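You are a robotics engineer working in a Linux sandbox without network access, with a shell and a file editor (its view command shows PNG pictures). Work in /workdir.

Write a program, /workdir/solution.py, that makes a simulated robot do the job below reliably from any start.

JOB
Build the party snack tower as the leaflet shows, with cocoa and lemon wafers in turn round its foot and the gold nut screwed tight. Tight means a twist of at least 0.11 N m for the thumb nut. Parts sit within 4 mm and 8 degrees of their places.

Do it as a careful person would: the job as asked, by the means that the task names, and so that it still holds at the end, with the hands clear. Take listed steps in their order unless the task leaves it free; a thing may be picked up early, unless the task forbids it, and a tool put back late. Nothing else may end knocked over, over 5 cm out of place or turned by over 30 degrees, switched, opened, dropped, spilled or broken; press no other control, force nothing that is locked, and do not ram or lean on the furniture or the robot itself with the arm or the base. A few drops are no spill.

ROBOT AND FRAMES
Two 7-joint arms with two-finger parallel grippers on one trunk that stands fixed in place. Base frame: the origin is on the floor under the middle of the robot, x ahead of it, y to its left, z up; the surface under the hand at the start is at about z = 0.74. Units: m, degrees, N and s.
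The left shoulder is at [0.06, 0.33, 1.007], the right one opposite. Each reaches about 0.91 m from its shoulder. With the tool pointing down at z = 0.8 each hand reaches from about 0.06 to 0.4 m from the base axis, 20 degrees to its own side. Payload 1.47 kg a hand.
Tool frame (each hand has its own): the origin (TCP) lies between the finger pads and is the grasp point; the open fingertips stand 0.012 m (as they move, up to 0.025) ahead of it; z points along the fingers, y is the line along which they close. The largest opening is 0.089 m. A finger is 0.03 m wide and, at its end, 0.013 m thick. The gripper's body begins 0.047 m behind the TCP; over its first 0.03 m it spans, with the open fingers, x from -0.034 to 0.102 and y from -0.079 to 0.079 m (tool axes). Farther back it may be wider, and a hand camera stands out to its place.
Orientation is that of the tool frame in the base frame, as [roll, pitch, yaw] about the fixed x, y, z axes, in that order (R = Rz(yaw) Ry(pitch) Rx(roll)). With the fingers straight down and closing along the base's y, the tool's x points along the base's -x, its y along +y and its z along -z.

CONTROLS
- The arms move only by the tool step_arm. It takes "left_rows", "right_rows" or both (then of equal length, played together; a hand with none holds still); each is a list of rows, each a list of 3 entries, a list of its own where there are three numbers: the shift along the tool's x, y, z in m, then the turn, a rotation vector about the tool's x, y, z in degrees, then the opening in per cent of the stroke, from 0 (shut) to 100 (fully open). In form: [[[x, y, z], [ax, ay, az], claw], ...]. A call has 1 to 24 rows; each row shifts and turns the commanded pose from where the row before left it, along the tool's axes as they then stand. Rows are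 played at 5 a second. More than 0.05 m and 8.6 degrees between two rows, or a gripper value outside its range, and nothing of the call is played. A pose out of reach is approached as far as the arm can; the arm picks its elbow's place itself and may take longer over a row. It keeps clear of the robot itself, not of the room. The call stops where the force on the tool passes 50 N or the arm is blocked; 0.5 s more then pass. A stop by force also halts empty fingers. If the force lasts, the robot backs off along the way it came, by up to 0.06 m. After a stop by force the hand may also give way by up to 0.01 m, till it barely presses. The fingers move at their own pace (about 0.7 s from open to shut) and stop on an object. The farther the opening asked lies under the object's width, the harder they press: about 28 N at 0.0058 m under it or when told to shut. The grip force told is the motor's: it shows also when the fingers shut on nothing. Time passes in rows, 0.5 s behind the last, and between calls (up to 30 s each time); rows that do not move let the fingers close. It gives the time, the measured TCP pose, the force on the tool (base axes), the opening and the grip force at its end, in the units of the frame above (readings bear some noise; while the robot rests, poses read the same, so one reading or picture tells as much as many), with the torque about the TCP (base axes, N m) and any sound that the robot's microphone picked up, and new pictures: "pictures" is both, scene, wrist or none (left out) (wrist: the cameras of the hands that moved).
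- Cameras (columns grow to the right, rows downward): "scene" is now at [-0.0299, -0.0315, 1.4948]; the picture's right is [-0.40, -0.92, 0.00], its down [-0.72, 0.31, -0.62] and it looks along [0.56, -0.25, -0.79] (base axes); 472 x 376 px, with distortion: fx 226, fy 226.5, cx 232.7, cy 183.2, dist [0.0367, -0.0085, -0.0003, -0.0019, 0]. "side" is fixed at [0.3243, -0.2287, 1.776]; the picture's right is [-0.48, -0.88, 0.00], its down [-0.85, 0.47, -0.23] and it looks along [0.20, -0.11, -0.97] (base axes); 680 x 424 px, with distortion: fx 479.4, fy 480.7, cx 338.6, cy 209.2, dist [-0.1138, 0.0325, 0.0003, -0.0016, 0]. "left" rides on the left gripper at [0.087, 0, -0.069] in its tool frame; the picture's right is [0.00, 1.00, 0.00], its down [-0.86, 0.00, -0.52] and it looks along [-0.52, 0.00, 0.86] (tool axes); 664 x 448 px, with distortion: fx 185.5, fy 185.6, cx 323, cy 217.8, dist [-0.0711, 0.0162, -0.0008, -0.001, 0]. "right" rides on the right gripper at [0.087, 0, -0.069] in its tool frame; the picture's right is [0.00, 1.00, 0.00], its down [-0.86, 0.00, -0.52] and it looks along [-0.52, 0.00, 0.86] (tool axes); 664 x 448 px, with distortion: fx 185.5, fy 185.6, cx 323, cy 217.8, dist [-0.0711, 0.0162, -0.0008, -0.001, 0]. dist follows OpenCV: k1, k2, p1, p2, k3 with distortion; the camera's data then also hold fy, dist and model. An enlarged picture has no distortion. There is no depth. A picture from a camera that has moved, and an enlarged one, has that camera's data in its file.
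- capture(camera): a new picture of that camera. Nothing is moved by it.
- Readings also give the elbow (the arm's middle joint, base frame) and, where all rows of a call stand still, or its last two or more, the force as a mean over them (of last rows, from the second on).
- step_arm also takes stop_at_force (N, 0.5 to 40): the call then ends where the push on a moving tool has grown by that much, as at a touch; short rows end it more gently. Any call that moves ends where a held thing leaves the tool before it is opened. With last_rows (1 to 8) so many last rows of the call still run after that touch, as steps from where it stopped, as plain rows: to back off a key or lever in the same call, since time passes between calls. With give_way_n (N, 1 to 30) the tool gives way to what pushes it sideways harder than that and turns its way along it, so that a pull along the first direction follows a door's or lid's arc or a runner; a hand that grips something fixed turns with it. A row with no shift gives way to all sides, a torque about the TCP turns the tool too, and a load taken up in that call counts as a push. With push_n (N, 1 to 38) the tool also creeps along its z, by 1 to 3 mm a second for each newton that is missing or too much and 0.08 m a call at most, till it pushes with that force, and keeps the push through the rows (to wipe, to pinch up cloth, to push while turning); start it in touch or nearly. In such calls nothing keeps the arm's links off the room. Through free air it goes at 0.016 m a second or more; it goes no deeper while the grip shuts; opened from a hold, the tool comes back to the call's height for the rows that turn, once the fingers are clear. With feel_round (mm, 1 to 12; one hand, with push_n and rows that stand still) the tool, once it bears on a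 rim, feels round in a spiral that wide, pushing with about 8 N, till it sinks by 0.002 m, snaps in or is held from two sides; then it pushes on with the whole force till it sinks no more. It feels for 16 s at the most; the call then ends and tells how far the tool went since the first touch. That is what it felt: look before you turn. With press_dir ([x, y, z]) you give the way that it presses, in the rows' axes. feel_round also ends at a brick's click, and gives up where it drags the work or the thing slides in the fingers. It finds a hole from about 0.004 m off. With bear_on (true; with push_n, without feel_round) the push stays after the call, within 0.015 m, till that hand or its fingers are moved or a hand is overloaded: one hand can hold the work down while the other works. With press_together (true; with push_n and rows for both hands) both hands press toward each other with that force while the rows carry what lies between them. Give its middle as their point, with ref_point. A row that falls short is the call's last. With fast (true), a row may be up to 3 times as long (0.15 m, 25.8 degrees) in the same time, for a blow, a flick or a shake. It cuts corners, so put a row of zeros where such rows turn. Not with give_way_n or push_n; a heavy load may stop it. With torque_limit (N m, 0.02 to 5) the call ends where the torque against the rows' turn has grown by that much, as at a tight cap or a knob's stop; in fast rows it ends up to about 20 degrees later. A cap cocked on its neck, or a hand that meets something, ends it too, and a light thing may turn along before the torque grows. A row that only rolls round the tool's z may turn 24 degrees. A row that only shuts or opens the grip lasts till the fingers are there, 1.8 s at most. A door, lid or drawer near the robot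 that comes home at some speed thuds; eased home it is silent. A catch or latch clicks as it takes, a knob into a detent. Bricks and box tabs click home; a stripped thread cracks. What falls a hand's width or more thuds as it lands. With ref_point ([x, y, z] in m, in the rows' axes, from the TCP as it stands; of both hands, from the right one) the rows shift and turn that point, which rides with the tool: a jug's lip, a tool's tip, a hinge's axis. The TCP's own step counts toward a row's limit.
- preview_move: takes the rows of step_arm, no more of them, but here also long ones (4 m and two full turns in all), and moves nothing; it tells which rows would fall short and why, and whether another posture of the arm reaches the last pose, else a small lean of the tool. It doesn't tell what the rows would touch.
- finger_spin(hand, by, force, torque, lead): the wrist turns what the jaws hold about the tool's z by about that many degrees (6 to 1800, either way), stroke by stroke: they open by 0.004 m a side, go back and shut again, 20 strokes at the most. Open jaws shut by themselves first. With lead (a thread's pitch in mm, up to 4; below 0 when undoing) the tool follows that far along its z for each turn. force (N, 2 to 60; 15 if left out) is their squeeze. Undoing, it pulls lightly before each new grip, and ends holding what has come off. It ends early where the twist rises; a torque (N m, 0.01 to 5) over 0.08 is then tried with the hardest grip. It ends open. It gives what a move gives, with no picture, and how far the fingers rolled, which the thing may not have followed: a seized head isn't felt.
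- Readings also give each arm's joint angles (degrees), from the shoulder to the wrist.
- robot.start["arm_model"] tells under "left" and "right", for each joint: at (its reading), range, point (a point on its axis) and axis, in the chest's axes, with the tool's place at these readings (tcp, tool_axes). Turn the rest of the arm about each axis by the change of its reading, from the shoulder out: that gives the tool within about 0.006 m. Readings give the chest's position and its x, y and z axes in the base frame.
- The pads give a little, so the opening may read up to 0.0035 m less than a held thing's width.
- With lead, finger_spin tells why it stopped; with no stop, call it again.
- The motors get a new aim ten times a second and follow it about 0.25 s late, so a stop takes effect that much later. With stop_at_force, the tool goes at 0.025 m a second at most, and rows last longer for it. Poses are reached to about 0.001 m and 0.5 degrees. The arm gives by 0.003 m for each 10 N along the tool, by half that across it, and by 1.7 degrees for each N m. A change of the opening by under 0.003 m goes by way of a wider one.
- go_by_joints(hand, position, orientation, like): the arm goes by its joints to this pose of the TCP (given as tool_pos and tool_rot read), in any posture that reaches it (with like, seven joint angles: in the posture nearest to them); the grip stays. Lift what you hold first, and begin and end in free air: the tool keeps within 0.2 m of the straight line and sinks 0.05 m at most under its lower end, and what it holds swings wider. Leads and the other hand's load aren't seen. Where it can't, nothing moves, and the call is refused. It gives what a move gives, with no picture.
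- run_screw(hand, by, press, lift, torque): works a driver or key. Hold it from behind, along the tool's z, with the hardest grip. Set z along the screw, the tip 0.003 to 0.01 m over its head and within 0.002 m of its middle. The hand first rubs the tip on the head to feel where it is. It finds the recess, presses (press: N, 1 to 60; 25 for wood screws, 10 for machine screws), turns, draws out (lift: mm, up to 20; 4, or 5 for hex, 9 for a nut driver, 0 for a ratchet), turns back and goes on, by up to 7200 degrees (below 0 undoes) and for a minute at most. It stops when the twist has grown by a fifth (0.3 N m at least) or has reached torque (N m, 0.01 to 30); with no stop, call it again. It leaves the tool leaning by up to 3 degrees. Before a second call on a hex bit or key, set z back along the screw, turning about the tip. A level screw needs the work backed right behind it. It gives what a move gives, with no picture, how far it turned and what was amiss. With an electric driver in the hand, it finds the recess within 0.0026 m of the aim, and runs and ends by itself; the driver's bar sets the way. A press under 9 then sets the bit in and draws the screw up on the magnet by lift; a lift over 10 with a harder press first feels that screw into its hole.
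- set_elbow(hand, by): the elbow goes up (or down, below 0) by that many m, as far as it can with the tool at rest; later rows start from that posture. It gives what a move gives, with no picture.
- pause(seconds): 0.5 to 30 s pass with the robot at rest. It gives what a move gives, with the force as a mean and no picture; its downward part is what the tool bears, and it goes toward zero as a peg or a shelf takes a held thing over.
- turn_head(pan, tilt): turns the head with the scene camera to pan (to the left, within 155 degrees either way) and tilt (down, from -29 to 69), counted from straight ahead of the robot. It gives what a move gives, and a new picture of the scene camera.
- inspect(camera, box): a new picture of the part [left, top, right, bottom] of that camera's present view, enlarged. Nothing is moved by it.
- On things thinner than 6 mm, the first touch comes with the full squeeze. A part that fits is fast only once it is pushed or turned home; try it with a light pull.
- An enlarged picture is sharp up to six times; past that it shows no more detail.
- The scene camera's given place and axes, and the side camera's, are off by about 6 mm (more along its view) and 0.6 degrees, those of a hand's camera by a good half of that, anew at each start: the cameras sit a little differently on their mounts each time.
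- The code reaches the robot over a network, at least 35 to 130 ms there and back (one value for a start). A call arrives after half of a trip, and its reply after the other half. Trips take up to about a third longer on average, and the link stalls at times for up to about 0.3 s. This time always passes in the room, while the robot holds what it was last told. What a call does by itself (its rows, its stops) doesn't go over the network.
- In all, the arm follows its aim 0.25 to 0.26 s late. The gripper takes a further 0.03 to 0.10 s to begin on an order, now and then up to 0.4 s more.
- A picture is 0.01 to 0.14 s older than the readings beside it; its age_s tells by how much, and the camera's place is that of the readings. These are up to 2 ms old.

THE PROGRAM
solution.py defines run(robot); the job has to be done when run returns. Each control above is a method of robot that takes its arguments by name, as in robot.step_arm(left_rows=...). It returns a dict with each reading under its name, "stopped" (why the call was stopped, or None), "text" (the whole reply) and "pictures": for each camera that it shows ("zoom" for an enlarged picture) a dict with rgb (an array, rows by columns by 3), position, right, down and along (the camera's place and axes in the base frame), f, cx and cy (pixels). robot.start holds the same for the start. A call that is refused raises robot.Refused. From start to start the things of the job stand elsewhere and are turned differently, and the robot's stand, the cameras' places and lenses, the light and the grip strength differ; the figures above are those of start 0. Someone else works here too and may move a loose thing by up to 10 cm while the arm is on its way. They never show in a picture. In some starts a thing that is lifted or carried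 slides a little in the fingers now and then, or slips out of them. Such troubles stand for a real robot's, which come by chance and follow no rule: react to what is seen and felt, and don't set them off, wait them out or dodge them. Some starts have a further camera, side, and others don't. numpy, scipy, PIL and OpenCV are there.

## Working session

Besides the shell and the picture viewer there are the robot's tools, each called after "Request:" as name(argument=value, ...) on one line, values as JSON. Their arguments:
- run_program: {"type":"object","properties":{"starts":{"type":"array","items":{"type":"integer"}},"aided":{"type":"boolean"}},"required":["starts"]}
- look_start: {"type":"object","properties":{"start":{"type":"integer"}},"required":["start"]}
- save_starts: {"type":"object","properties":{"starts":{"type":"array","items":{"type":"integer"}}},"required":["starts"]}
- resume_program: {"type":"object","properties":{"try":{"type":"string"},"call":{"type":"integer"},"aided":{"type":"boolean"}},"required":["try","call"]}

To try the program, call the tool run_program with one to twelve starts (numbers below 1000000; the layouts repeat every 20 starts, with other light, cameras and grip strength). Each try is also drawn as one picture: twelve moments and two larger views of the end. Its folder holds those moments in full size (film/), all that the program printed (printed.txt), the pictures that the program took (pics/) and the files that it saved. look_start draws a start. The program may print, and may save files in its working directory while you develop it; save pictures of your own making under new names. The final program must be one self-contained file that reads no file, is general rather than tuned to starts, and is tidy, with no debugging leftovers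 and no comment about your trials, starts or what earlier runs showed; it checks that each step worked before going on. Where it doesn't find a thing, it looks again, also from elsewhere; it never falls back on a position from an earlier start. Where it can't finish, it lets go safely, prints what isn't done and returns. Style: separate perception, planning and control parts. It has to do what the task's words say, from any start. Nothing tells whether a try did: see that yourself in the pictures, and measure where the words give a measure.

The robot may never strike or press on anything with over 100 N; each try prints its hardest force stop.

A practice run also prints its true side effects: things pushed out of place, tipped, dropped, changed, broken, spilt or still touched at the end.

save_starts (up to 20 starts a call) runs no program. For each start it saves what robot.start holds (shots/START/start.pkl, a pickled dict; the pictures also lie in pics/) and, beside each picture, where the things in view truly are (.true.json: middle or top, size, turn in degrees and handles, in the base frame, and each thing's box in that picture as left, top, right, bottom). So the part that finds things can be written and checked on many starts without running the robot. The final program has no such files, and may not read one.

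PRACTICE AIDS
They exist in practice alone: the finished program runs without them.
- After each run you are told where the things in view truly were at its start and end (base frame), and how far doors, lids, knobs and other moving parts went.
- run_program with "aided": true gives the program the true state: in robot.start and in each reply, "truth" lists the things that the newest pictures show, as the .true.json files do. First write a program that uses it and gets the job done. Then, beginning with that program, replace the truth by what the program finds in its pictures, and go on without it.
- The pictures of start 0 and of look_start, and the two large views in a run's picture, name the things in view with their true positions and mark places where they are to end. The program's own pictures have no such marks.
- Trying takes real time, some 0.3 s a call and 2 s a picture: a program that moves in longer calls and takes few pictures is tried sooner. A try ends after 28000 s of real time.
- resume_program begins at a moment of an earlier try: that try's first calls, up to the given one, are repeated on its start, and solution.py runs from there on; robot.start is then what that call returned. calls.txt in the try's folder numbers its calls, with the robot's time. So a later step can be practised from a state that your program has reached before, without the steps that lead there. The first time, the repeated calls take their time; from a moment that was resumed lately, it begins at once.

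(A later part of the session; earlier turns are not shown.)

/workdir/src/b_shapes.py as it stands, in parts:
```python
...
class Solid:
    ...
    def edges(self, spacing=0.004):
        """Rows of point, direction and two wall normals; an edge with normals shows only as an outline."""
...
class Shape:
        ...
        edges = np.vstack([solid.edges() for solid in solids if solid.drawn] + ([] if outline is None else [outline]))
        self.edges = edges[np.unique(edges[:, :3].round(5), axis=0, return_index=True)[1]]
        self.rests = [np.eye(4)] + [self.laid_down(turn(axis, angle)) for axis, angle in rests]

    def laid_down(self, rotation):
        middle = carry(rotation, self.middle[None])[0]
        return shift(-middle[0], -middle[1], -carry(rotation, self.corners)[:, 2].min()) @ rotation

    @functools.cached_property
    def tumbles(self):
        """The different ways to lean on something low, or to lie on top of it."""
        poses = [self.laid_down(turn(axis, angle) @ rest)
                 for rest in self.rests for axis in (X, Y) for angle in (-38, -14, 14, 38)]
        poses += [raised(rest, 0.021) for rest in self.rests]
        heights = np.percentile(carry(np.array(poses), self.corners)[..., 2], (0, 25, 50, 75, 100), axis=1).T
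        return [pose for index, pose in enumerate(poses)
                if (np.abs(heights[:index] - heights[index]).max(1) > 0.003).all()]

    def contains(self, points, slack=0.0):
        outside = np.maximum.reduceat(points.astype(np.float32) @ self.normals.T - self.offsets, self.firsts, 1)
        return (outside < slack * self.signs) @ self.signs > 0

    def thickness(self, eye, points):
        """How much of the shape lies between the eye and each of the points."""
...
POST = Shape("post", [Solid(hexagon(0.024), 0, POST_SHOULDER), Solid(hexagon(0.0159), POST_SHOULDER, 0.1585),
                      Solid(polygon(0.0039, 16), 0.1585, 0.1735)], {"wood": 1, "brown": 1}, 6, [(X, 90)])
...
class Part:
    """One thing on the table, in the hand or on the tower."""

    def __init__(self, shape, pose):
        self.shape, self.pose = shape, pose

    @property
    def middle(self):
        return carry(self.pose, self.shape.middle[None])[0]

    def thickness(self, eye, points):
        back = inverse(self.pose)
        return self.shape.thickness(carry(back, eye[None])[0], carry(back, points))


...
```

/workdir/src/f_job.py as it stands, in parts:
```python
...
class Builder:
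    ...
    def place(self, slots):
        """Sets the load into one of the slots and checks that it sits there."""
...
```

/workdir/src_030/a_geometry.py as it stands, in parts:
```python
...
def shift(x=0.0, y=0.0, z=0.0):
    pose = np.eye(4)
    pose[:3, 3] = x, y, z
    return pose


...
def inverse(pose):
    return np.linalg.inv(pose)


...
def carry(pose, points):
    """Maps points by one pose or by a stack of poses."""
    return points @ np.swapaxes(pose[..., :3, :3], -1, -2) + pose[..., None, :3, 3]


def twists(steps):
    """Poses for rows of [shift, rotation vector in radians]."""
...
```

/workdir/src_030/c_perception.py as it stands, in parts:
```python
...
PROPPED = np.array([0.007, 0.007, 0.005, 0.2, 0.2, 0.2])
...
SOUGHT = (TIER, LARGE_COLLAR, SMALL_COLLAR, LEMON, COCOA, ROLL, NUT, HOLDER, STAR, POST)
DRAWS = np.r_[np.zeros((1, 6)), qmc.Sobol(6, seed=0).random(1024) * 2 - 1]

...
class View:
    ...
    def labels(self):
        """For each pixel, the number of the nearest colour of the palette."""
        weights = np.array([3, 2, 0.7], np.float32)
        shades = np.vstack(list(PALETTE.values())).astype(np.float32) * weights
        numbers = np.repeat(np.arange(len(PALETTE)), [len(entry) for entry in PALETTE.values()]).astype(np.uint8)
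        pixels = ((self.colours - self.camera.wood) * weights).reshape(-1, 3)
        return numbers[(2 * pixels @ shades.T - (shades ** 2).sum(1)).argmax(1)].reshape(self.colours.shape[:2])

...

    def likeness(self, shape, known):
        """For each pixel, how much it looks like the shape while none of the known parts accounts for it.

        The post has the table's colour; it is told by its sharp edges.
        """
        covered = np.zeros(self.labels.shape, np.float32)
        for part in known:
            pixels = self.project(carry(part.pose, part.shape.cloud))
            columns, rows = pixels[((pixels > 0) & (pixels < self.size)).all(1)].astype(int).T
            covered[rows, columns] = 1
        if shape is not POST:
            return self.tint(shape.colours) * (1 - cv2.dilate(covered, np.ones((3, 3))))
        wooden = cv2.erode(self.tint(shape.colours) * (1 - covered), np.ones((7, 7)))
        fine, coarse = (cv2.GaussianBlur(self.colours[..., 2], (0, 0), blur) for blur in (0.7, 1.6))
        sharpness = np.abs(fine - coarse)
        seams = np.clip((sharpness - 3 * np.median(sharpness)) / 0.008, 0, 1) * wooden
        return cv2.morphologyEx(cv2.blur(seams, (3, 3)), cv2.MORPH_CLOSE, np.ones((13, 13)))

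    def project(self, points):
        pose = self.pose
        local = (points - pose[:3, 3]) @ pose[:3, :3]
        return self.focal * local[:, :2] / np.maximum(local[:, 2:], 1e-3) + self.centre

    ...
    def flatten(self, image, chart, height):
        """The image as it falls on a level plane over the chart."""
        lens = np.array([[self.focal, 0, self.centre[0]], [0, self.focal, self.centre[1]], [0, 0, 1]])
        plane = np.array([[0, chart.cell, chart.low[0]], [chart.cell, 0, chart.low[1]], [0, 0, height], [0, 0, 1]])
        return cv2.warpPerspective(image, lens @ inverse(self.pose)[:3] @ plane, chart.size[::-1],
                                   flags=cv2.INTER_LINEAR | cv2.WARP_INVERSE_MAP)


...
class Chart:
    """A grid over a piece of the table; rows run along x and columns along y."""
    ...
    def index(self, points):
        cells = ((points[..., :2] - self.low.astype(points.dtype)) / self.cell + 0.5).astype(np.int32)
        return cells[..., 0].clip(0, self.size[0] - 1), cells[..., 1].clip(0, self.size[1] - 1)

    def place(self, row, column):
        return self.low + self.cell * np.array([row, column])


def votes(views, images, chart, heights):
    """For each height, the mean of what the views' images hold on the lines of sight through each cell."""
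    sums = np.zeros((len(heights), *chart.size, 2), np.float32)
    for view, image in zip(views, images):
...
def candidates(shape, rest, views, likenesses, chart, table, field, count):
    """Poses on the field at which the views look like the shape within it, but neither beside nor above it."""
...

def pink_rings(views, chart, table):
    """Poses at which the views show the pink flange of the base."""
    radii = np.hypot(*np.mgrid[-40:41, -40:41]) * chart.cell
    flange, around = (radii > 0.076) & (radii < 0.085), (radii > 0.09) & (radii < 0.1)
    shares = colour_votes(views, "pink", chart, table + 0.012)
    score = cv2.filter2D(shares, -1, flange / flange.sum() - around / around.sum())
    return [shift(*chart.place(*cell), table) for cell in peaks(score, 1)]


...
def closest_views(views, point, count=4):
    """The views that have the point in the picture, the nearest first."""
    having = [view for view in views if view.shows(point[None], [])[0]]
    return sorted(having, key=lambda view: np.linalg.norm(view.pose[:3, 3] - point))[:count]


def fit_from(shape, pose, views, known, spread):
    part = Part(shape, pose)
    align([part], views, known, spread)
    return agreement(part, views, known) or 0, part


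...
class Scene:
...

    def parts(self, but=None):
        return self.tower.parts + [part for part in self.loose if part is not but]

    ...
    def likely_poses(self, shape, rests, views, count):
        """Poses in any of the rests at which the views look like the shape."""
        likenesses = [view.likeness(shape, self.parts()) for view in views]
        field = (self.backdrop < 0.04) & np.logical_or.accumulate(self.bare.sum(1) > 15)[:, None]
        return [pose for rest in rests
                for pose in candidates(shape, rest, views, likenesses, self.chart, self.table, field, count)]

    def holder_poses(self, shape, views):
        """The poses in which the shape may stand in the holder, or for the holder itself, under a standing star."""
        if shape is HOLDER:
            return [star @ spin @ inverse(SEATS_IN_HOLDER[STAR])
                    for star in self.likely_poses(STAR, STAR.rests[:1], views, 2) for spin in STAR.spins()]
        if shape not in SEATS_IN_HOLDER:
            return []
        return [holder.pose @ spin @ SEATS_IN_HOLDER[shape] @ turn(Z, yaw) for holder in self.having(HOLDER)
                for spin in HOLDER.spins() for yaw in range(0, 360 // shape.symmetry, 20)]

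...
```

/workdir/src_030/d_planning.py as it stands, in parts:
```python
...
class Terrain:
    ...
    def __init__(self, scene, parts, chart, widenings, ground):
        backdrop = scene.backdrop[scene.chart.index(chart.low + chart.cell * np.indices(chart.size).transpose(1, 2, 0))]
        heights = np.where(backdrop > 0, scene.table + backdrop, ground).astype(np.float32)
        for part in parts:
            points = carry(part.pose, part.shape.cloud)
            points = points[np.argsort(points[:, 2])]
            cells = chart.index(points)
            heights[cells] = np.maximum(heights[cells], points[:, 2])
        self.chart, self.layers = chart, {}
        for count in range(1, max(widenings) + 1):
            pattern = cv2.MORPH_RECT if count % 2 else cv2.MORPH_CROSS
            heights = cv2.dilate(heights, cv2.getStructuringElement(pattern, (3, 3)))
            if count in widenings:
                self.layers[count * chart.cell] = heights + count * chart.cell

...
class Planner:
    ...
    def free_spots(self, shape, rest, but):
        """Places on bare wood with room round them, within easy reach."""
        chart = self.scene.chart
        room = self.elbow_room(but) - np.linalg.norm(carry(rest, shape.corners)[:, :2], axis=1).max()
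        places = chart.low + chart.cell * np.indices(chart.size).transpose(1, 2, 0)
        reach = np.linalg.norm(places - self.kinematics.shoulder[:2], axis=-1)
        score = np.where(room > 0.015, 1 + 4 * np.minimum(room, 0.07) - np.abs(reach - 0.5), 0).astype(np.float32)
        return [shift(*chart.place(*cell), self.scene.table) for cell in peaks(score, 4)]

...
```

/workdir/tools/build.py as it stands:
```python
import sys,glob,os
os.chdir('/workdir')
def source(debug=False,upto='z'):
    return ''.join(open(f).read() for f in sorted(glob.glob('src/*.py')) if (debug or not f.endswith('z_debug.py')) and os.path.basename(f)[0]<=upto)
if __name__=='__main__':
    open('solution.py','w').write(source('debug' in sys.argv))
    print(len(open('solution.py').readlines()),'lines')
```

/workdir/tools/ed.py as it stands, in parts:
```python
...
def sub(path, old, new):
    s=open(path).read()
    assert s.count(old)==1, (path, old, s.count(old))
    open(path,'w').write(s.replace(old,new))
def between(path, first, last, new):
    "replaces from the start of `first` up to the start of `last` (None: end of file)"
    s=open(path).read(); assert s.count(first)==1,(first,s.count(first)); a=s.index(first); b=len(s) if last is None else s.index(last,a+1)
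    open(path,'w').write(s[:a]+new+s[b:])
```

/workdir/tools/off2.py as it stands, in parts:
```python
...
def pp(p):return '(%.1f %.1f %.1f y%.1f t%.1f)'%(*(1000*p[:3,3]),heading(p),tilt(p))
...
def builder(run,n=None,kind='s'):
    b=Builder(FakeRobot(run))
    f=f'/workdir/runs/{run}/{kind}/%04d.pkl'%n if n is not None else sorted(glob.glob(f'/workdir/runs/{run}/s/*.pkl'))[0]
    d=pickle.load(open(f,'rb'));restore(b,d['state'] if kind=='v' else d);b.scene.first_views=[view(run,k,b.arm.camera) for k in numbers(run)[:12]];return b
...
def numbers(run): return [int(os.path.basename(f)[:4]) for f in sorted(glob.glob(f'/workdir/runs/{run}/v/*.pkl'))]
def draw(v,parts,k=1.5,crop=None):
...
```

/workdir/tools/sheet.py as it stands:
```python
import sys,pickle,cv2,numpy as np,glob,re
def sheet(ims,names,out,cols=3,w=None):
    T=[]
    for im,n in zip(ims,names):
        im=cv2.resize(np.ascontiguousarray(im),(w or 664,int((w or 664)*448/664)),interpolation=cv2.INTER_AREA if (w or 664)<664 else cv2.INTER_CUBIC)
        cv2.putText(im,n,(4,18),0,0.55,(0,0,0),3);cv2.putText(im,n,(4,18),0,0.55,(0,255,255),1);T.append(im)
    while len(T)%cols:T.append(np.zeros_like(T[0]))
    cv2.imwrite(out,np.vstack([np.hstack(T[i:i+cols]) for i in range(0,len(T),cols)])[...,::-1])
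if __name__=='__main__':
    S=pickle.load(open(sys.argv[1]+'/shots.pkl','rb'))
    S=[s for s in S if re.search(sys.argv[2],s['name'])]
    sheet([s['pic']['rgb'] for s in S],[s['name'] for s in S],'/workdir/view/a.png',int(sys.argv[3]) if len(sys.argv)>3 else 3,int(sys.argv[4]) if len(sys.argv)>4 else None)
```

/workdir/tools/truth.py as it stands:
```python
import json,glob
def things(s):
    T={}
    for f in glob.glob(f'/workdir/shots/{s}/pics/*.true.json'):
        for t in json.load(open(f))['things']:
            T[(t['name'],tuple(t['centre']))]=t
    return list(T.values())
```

View /workdir/view/a.png

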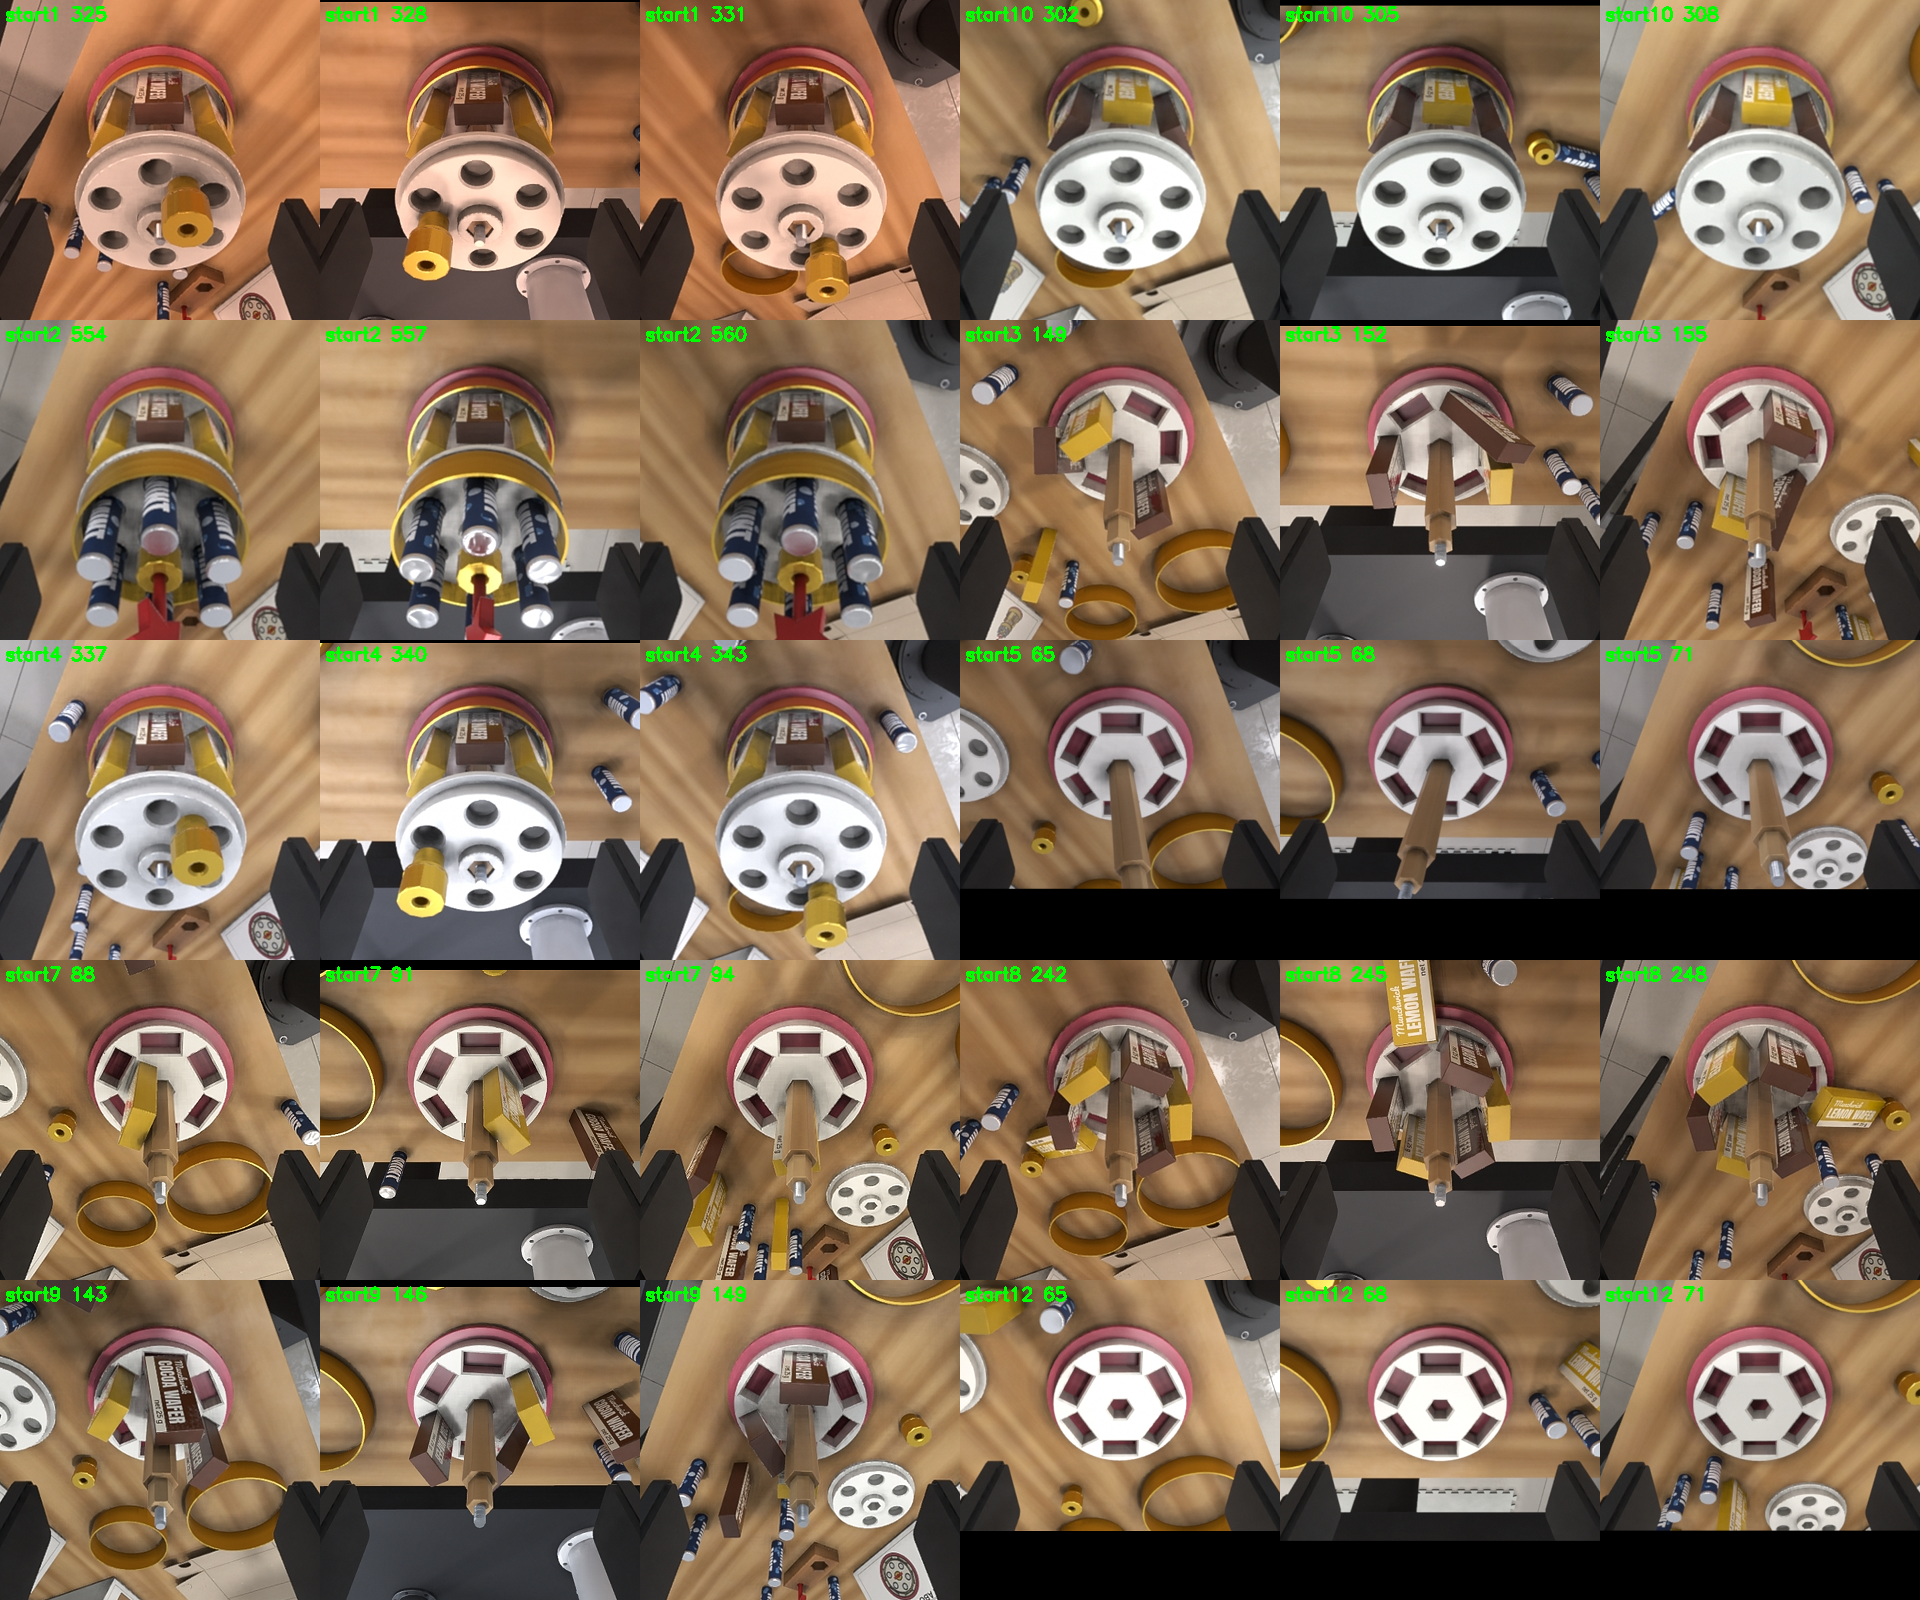

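```bash
cd /workdir; python3 - <<'EOF'
import glob,re
for f in sorted(glob.glob('runs/0[23]*/log.txt')):
    if '033_' in f: continue
    L=open(f).read().split('\n'); st=0; seen=set()
    for i,l in enumerate(L):
        if l.startswith('STATE'): st=int(l.split()[1])
        if l.startswith('FOUND'):
            for m in re.finditer(r'\(([-\d.]+) ([-\d.]+) ([-\d.]+) y([-\d.]+) t([-\d.]+)\)(\d+)',l):
                t=float(m[5])
                if t not in (0,90,180) and int(m[6])>=50: print(f[5:17],st,l[6:120])
EOF
python3 -c "import numpy,cv2;print(numpy.__version__,cv2.__version__)"; cat tools/ed.py
```

```text
024_start22/ 58 post (646.2 -329.7 755.6 y-119.2 t55.8)53
024_start22/ 101 post (701.7 -361.4 760.2 y66.0 t94.6)74
024_start24/ 57 post (479.0 -362.4 772.7 y-120.9 t99.7)69
024_start24/ 95 post (421.8 -326.1 749.6 y79.2 t90.1)65
024_start24/ 120 post (454.0 -326.2 749.9 y79.4 t90.3)67
026_start30/ 698 star (584.9 -327.0 739.1 y-90.6 t0.1)72 2
026_start30/ 698 star (584.9 -327.0 739.2 y89.6 t0.1)69 8
026_start30/ 698 star (584.7 -326.8 739.1 y89.4 t0.2)70 11
026_start36/ 903 star (540.1 -462.2 767.2 y17.0 t106.8)67 2
026_start36/ 903 star (540.0 -462.0 768.4 y17.5 t106.9)69 5
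026_start36/ 969 star (540.3 -461.3 764.6 y16.5 t103.9)67 2
026_start36/ 969 star (540.2 -462.1 768.7 y17.6 t107.1)69 8
026_start36/ 1053 star (540.2 -461.6 765.9 y16.9 t105.2)66 2
026_start36/ 1053 star (540.1 -462.0 768.6 y17.6 t106.9)67 5
028_start43/ 250 large collar (373.8 -313.0 793.5 y142.0 t44.1)69 2
028_start43/ 250 mint roll (417.7 -313.1 740.8 y-43.3 t14.6)60 2
028_start43/ 250 large collar (373.5 -312.7 794.7 y140.0 t44.1)73 8
028_start44/ 237 large collar (505.5 -69.4 763.3 y149.2 t19.8)60 2
028_start44/ 237 large collar (504.2 -71.0 765.9 y176.3 t20.8)80 5
029_start48/ 82 lemon wafer (362.5 -444.1 762.7 y55.9 t3.6)51 2
029_start48/ 612 small collar (533.4 15.1 735.1 y-39.2 t2.9)52 2
029_start48/ 723 star (508.6 -321.6 742.5 y91.6 t21.0)64 2
029_start48/ 781 star (508.5 -321.7 742.2 y92.1 t21.1)65 2
029_start50/ 82 cocoa wafer (478.8 -304.1 739.9 y-117.6 t0.6)64 2
029_start51/ 272 upper tier (636.1 -228.9 745.6 y28.7 t5.4)52 2
029_start52/ 349 nut (550.1 -365.0 757.3 y-146.8 t106.8)53 4
032_start44/ 55 post (572.8 -421.5 776.2 y-59.3 t101.3)78 2
032_start44/ 55 post (572.6 -421.1 777.0 y-59.3 t100.8)68 8
2.3.5 4.12.0
A,B,C,P,K,J,ZD=['/workdir/src/'+n+'.py' for n in 'a_geometry b_shapes c_perception d_planning e_control f_job z_debug'.split()]
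def sub(path, old, new):
    s=open(path).read()
    assert s.count(old)==1, (path, old, s.count(old))
    open(path,'w').write(s.replace(old,new))
def between(path, first, last, new):
    "replaces from the start of `first` up to the start of `last` (None: end of file)"
    s=open(path).read(); assert s.count(first)==1,(first,s.count(first)); a=s.index(first); b=len(s) if last is None else s.index(last,a+1)
    open(path,'w').write(s[:a]+new+s[b:])
```

```bash
cd /workdir; export OMP_NUM_THREADS=1; cat > /tmp/e.py <<'EOF'
from ed import *
between(C,"    def likeness(self, shape, known):","    def project(self, points):",'''    def depths(self, parts):
        """For each pixel, how far ahead of the camera the nearest of the parts is."""
        nearest, pose = np.full(self.labels.shape, FAR, np.float32), self.pose
        for part in parts:
            points = carry(part.pose, part.shape.cloud)
            pixels, ahead = self.project(points), (points - pose[:3, 3]) @ pose[:3, 2]
            inside = ((pixels > 0) & (pixels < self.size)).all(1) & (ahead > 0.03)
            if inside.any():
                dots, gap = np.full_like(nearest, FAR), int(0.0022 * self.focal / ahead[inside].mean())
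                np.minimum.at(dots, tuple(pixels[inside].astype(int).T[::-1]), ahead[inside])
                nearest = np.minimum(nearest, cv2.erode(dots, np.ones((max(3, gap + 2) | 1,) * 2)))
        return nearest

    def likeness(self, shape, covered):
        """For each pixel that is not covered, how much it looks like the shape.

        The post has the table's colour; it is told by its sharp edges.
        """
        tint = self.tint(shape.colours) * ~covered
        if shape is not POST:
            return tint
        fine, coarse = (cv2.GaussianBlur(self.colours[..., 2], (0, 0), blur) for blur in (0.7, 1.6))
        sharpness = np.abs(fine - coarse)
        seams = np.clip((sharpness - 3 * np.median(sharpness)) / 0.008, 0, 1) * cv2.erode(tint, np.ones((7, 7)))
        return cv2.morphologyEx(cv2.blur(seams, (3, 3)), cv2.MORPH_CLOSE, np.ones((13, 13)))

''')
sub(C,"view.likeness(shape, self.parts()) for view in views]","view.likeness(shape, view.depths(self.parts()) < FAR) for view in views]")
sub(C,"DRAWS = np.r_","FAR = 9.0\nDRAWS = np.r_")
sub(C,'''    def place(self, row, column):
        return self.low + self.cell * np.array([row, column])
''','''    def place(self, row, column):
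        return self.low + self.cell * np.array([row, column])

    @property
    def places(self):
        return self.low + self.cell * np.indices(self.size).transpose(1, 2, 0)
''')
sub(P,"scene.chart.index(chart.low + chart.cell * np.indices(chart.size).transpose(1, 2, 0))","scene.chart.index(chart.places)")
sub(P,"""        places = chart.low + chart.cell * np.indices(chart.size).transpose(1, 2, 0)
        reach = np.linalg.norm(places - ""","""        reach = np.linalg.norm(chart.places - """)
sub(C,'''def pink_rings(''','''def space_votes(shape, views, known, chart, heights):
    """For each cell of the space over the chart, the share of the views that show the shape's colours there.

    A view counts only where no known part hides the cell, and none of a like colour lies behind it.
    """
    colours = {name: min(weight, 0.25) if name in ("white", "card") else weight
               for name, weight in shape.colours.items()}
    alike = [part for part in known
             if any(weight * part.shape.colours.get(name, 0) > 0.3 for name, weight in colours.items())]
    sums = np.zeros((len(heights), *chart.size, 2), np.float32)
    for view in views:
        depths, eye, along = view.depths(known), view.pose[:3, 3], view.pose[:3, 2]
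        tint, weights = view.tint(colours), (1 - view.tint({"black": 1})) * (view.depths(alike) > depths - 1e-3 * (depths == FAR))
        if shape is POST:
            tint = np.where(depths < FAR, tint, view.likeness(POST, depths < FAR))
        image = np.dstack([cv2.blur(np.dstack([tint * weights, weights]), (2, 2)), depths]).astype(np.float32)
        level = (chart.places - eye[:2]) @ along[:2]
        for total, height in zip(sums, heights):
            flat, ahead = view.flatten(image, chart, height), level + (height - eye[2]) * along[2]
            total += flat[..., :2] * ((ahead > 0.03) & (ahead < flat[..., 2]))[..., None]
    return sums[..., 0] / (sums[..., 1] + 0.7)


def best_filled(shape, shares, chart, floor, count):
    """Poses of any tilt at which the space's cells vote for the shape within it, but not round it."""
    random = np.random.default_rng(0)
    core, shell = shape.core[:60] - shape.middle, shape.shell - shape.middle

    def score(poses):
        points = carry(poses.astype(np.float32), np.r_[core, shell].astype(np.float32))
        levels = np.floor((points[..., 2] - floor) / chart.cell).astype(np.int32)
        filled = np.where(levels < 0, 0, shares[(levels.clip(0, len(shares) - 1), *chart.index(points))])
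        return filled[:, :len(core)].mean(1) - 0.6 * filled[:, len(core):].mean(1)
    cells = np.argwhere(shares > 0.4)
    if not len(cells):
        return []
    odds = shares[tuple(cells.T)].astype(float) ** 6
    cells = random.choice(cells, 20000, p=odds / odds.sum())
    poses = twists(np.c_[chart.low + chart.cell * cells[:, 1:], floor + chart.cell * (cells[:, 0] + 0.5),
                         Rotation.random(len(cells), random).as_rotvec()])
    poses[:, :3, 3] -= (poses[:, :3, :3] @ random.choice(core, len(poses))[..., None])[..., 0]
    poses = poses[np.argsort(-score(poses))[:150]]
    for reach in 0.012 * 0.8 ** np.arange(10):
        steps = np.r_[np.zeros((1, 6)), random.normal(0, reach / 2, (40, 6))] / ([1] * 3 + [shape.radius / 1.5] * 3)
        trials = poses[:, None] @ twists(steps)
        poses = trials[np.arange(len(poses)), score(trials.reshape(-1, 4, 4)).reshape(len(poses), -1).argmax(1)]
    kept = []
    for pose in poses[np.argsort(-score(poses))] @ shift(*-shape.middle):
        if all(shape.contains(carry(inverse(other) @ pose, shape.core), 0.003).mean() < 0.8 for other in kept):
            kept.append(pose)
            if len(kept) == count:
                break
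    return kept


def pink_rings(''')
sub(B,'''    @functools.cached_property
    def cloud(self):''','''    @functools.cached_property
    def shell(self):
        """Points spread round the outside, a little way off."""
        points = np.random.default_rng(0).uniform(self.corners.min(0) - 0.01, self.corners.max(0) + 0.01, (4000, 3))
        return points[self.contains(points, 0.009) & ~self.contains(points, 0.004)][:80]

    @functools.cached_property
    def cloud(self):''')
sub(C,'''    def holder_poses(self, shape, views):''','''    def stray_poses(self, shape, views):
        """Poses of any tilt, low over the table or anywhere on the tower, at which the views look like the shape."""
        chart = Chart(self.chart.low, self.chart.place(*self.chart.size), 0.004)
        heights = np.arange(chart.cell / 2, self.tower.top - self.table + 2 * shape.radius, chart.cell)
        near = np.linalg.norm(chart.places - self.tower.pose[:2, 3], axis=-1) < 0.17
        region = self.field[self.chart.index(chart.places)] & (near | (heights[:, None, None] < 0.11))
        shares = space_votes(shape, views, self.parts(), chart, self.table + heights)
        return best_filled(shape, shares * region, chart, self.table, 16)

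    def holder_poses(self, shape, views):''')
sub(C,'''        field = (self.backdrop < 0.04) & np.logical_or.accumulate(self.bare.sum(1) > 15)[:, None]
        return [pose for rest in rests
                for pose in candidates(shape, rest, views, likenesses, self.chart, self.table, field, count)]''','''        return [pose for rest in rests
                for pose in candidates(shape, rest, views, likenesses, self.chart, self.table, self.field, count)]''')
sub(C,'''    def parts(self, but=None):
        return self.tower''','''    @property
    def field(self):
        """The cells between the table's front edge and the backdrop."""
        return (self.backdrop < 0.04) & np.logical_or.accumulate(self.bare.sum(1) > 15)[:, None]

    def parts(self, but=None):
        return self.tower''')
EOF
cd tools; PYTHONPATH=. python3 /tmp/e.py; cat > t60.py <<'EOF'
from off2 import *
import off2
# t60.py [RUN:STATE:COUNT:SHAPE ...]: stray search on the views after a state
CASES='033_start1:321:5:nut 033_start4:333:5:nut 033_start2:550:5:star 033_start3:145:5:cocoa 033_start7:84:5:lemon 033_start8:238:5:lemon 033_start9:139:5:cocoa 033_start5:61:5:post 032_start44:55:2:post 026_start36:903:2:star 028_start43:250:5:large 028_start44:237:2:large 029_start48:665:2:star 024_start24:57:4:post 024_start22:101:4:post 029_start52:349:4:nut'.split()
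def setup(arg):
    run,n,count,name=arg.split(':');n=int(n);b=builder(run,n)
    shape=[s for s in SOUGHT if s.name.startswith(name)][0]
    vs=[view(run,k,b.arm.camera) for k in [k for k in numbers(run) if k>n][:int(count)]]
    return b,shape,vs
if __name__=='__main__':
  ims=[];names=[]
  for arg in [CASES[int(a)] if a.isdigit() else a for a in sys.argv[1:]] or CASES:
    b,shape,vs=setup(arg); s=b.scene; t=time.process_time()
    poses=s.stray_poses(shape,vs); t1=time.process_time()
    fits=[(fit_from(shape,p,closest_views(vs,Part(shape,p).middle),s.parts(),PROPPED),i) for i,p in enumerate(poses)]
    fits.sort(key=lambda f:-f[0][0]); t2=time.process_time()
    print(arg,len(poses),' '.join('%d@%d'%(100*f[0],i) for f,i in fits[:6]),pp(fits[0][0][1].pose) if fits else '','%.0f+%.0fs'%(t1-t,t2-t1),flush=True)
    if fits:
        p=fits[0][0][1]; near=closest_views(vs,p.middle) or vs
        for v in (near*2)[:2]: ims.append(draw(v,[p],k=2,crop=(p.middle,(p.shape.radius+0.015)*v.focal/np.linalg.norm(v.pose[:3,3]-p.middle)*1.4)));names.append(arg[4:])
  if ims: sheet(ims,names,os.environ.get('OUT','/workdir/view/a.png'),6,310)
EOF
(OUT=/workdir/view/b.png python3 t60.py 8 9 10 11 12 13 14 15 > /tmp/a1.txt 2>&1 &); python3 t60.py 0 1 2 3 4 5 6 7; sleep 5; cat /tmp/a1.txt
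```

```text
033_start1:321:5:nut 1 66@0 (370.3 -171.5 904.7 y-9.3 t0.3) 4+0s
033_start4:333:5:nut 1 19@0 (390.8 -161.0 946.4 y-129.3 t148.9) 3+0s
033_start2:550:5:star 16 65@0 56@8 52@11 40@5 33@2 29@7 (445.5 -144.6 928.9 y162.3 t0.4) 3+2s
033_start3:145:5:cocoa 16 47@0 38@3 27@5 27@4 27@7 27@8 (399.0 -276.1 847.5 y-123.1 t147.5) 3+1s
033_start7:84:5:lemon 16 55@0 45@2 37@1 34@4 31@3 31@8 (404.8 -216.9 871.2 y-141.4 t179.5) 3+1s
033_start8:238:5:lemon 16 76@1 66@14 53@0 47@12 46@4 44@15 (499.0 -154.1 749.4 y98.4 t64.1) 3+1s
033_start9:139:5:cocoa 16 57@0 56@12 39@13 38@8 36@9 34@5 (333.7 -137.6 863.5 y148.9 t156.2) 3+1s
033_start5:61:5:post 16 47@0 26@3 17@12 16@11 16@4 15@15 (395.5 -145.4 767.9 y-150.0 t7.7) 3+1s
032_start44:55:2:post 16 35@15 34@12 34@10 33@3 31@1 31@9 (377.2 -47.4 786.4 y-48.4 t48.2) 3+0s
026_start36:903:2:star 16 74@2 72@4 67@3 56@1 56@0 50@7 (540.3 -462.9 770.2 y-162.4 t109.2) 2+1s
028_start43:250:5:large 16 75@6 74@2 74@0 74@9 74@4 71@3 (360.7 -332.6 818.4 y167.2 t135.8) 3+2s
028_start44:237:2:large 16 82@3 82@2 82@0 48@6 47@4 43@12 (491.7 -72.6 797.4 y-96.8 t158.9) 2+1s
029_start48:665:2:star 16 69@0 67@8 65@1 64@10 64@7 63@3 (510.1 -377.8 812.4 y88.4 t169.6) 2+1s
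024_start24:57:4:post 16 36@12 23@11 23@14 23@10 18@2 17@8 (448.8 1.1 779.3 y152.3 t39.2) 2+1s
024_start22:101:4:post 16 82@3 75@1 68@14 44@11 39@10 35@4 (534.4 -19.7 904.0 y156.0 t142.8) 2+1s
029_start52:349:4:nut 3 66@2 44@1 34@0 (546.6 -365.5 753.9 y-153.8 t92.5) 3+0s
```

```bash
cd /workdir; ls; ls src tools dev; wc -l src/*.py solution.py; cat dev/cfg.json
```

```text
dev
pics
runs
shots
solution.py
src
src_028
src_030
start0
tools
view
dev:
014_start0_loose.pkl
014_start15_loose.pkl
014_start6_loose.pkl
014_start9_loose.pkl
016_start0_cal.pkl
016_start15_cal.pkl
016_start6_cal.pkl
016_start9_cal.pkl
base0.py
cfg.json
ctl0.py
e1.py
exp_collar.py
kin.py
kin0.py
solution_030.py
src_023
t1.py
t2.py
t3.py
t4.py
t5.py
t6.py

src:
a_geometry.py
b_shapes.py
c_perception.py
d_planning.py
e_control.py
f_job.py
z_debug.py

tools:
build.py
cl.sh
colstat.py
crop.py
ed.py
ends.py
lg.sh
meas.py
meas2.py
meas3.py
montage.py
off.py
off2.py
sheet.py
sm.sh
t1.py
t10.py
t11.py
t12.py
t13.py
t14.py
t15.py
t16.py
t17.py
t18.py
t19.py
t2.py
t20.py
t21.py
t22.py
t3.py
t30.py
t31.py
t32.py
t33.py
t34.py
t4.py
t40.py
t41.py
t42.py
t43.py
t44.py
t45.py
t46.py
t47.py
t48.py
t5.py
t50.py
t51.py
t52.py
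t53.py
t54.py
t55.py
t56.py
t57.py
t58.py
t59.py
t6.py
t60.py
t7.py
t8.py
t9.py
t_card.py
t_col.py
t_det.py
t_lab.py
t_leaf.py
truth.py
zp.py
   108 src/a_geometry.py
   274 src/b_shapes.py
   700 src/c_perception.py
   334 src/d_planning.py
   140 src/e_control.py
   429 src/f_job.py
   172 src/z_debug.py
  1899 solution.py
  4056 total
{"tower":1,"quick":1,"pool":["post","cocoa wafer","lemon wafer","large collar","upper tier","nut","mint roll","small collar","star"],"count":3}
```

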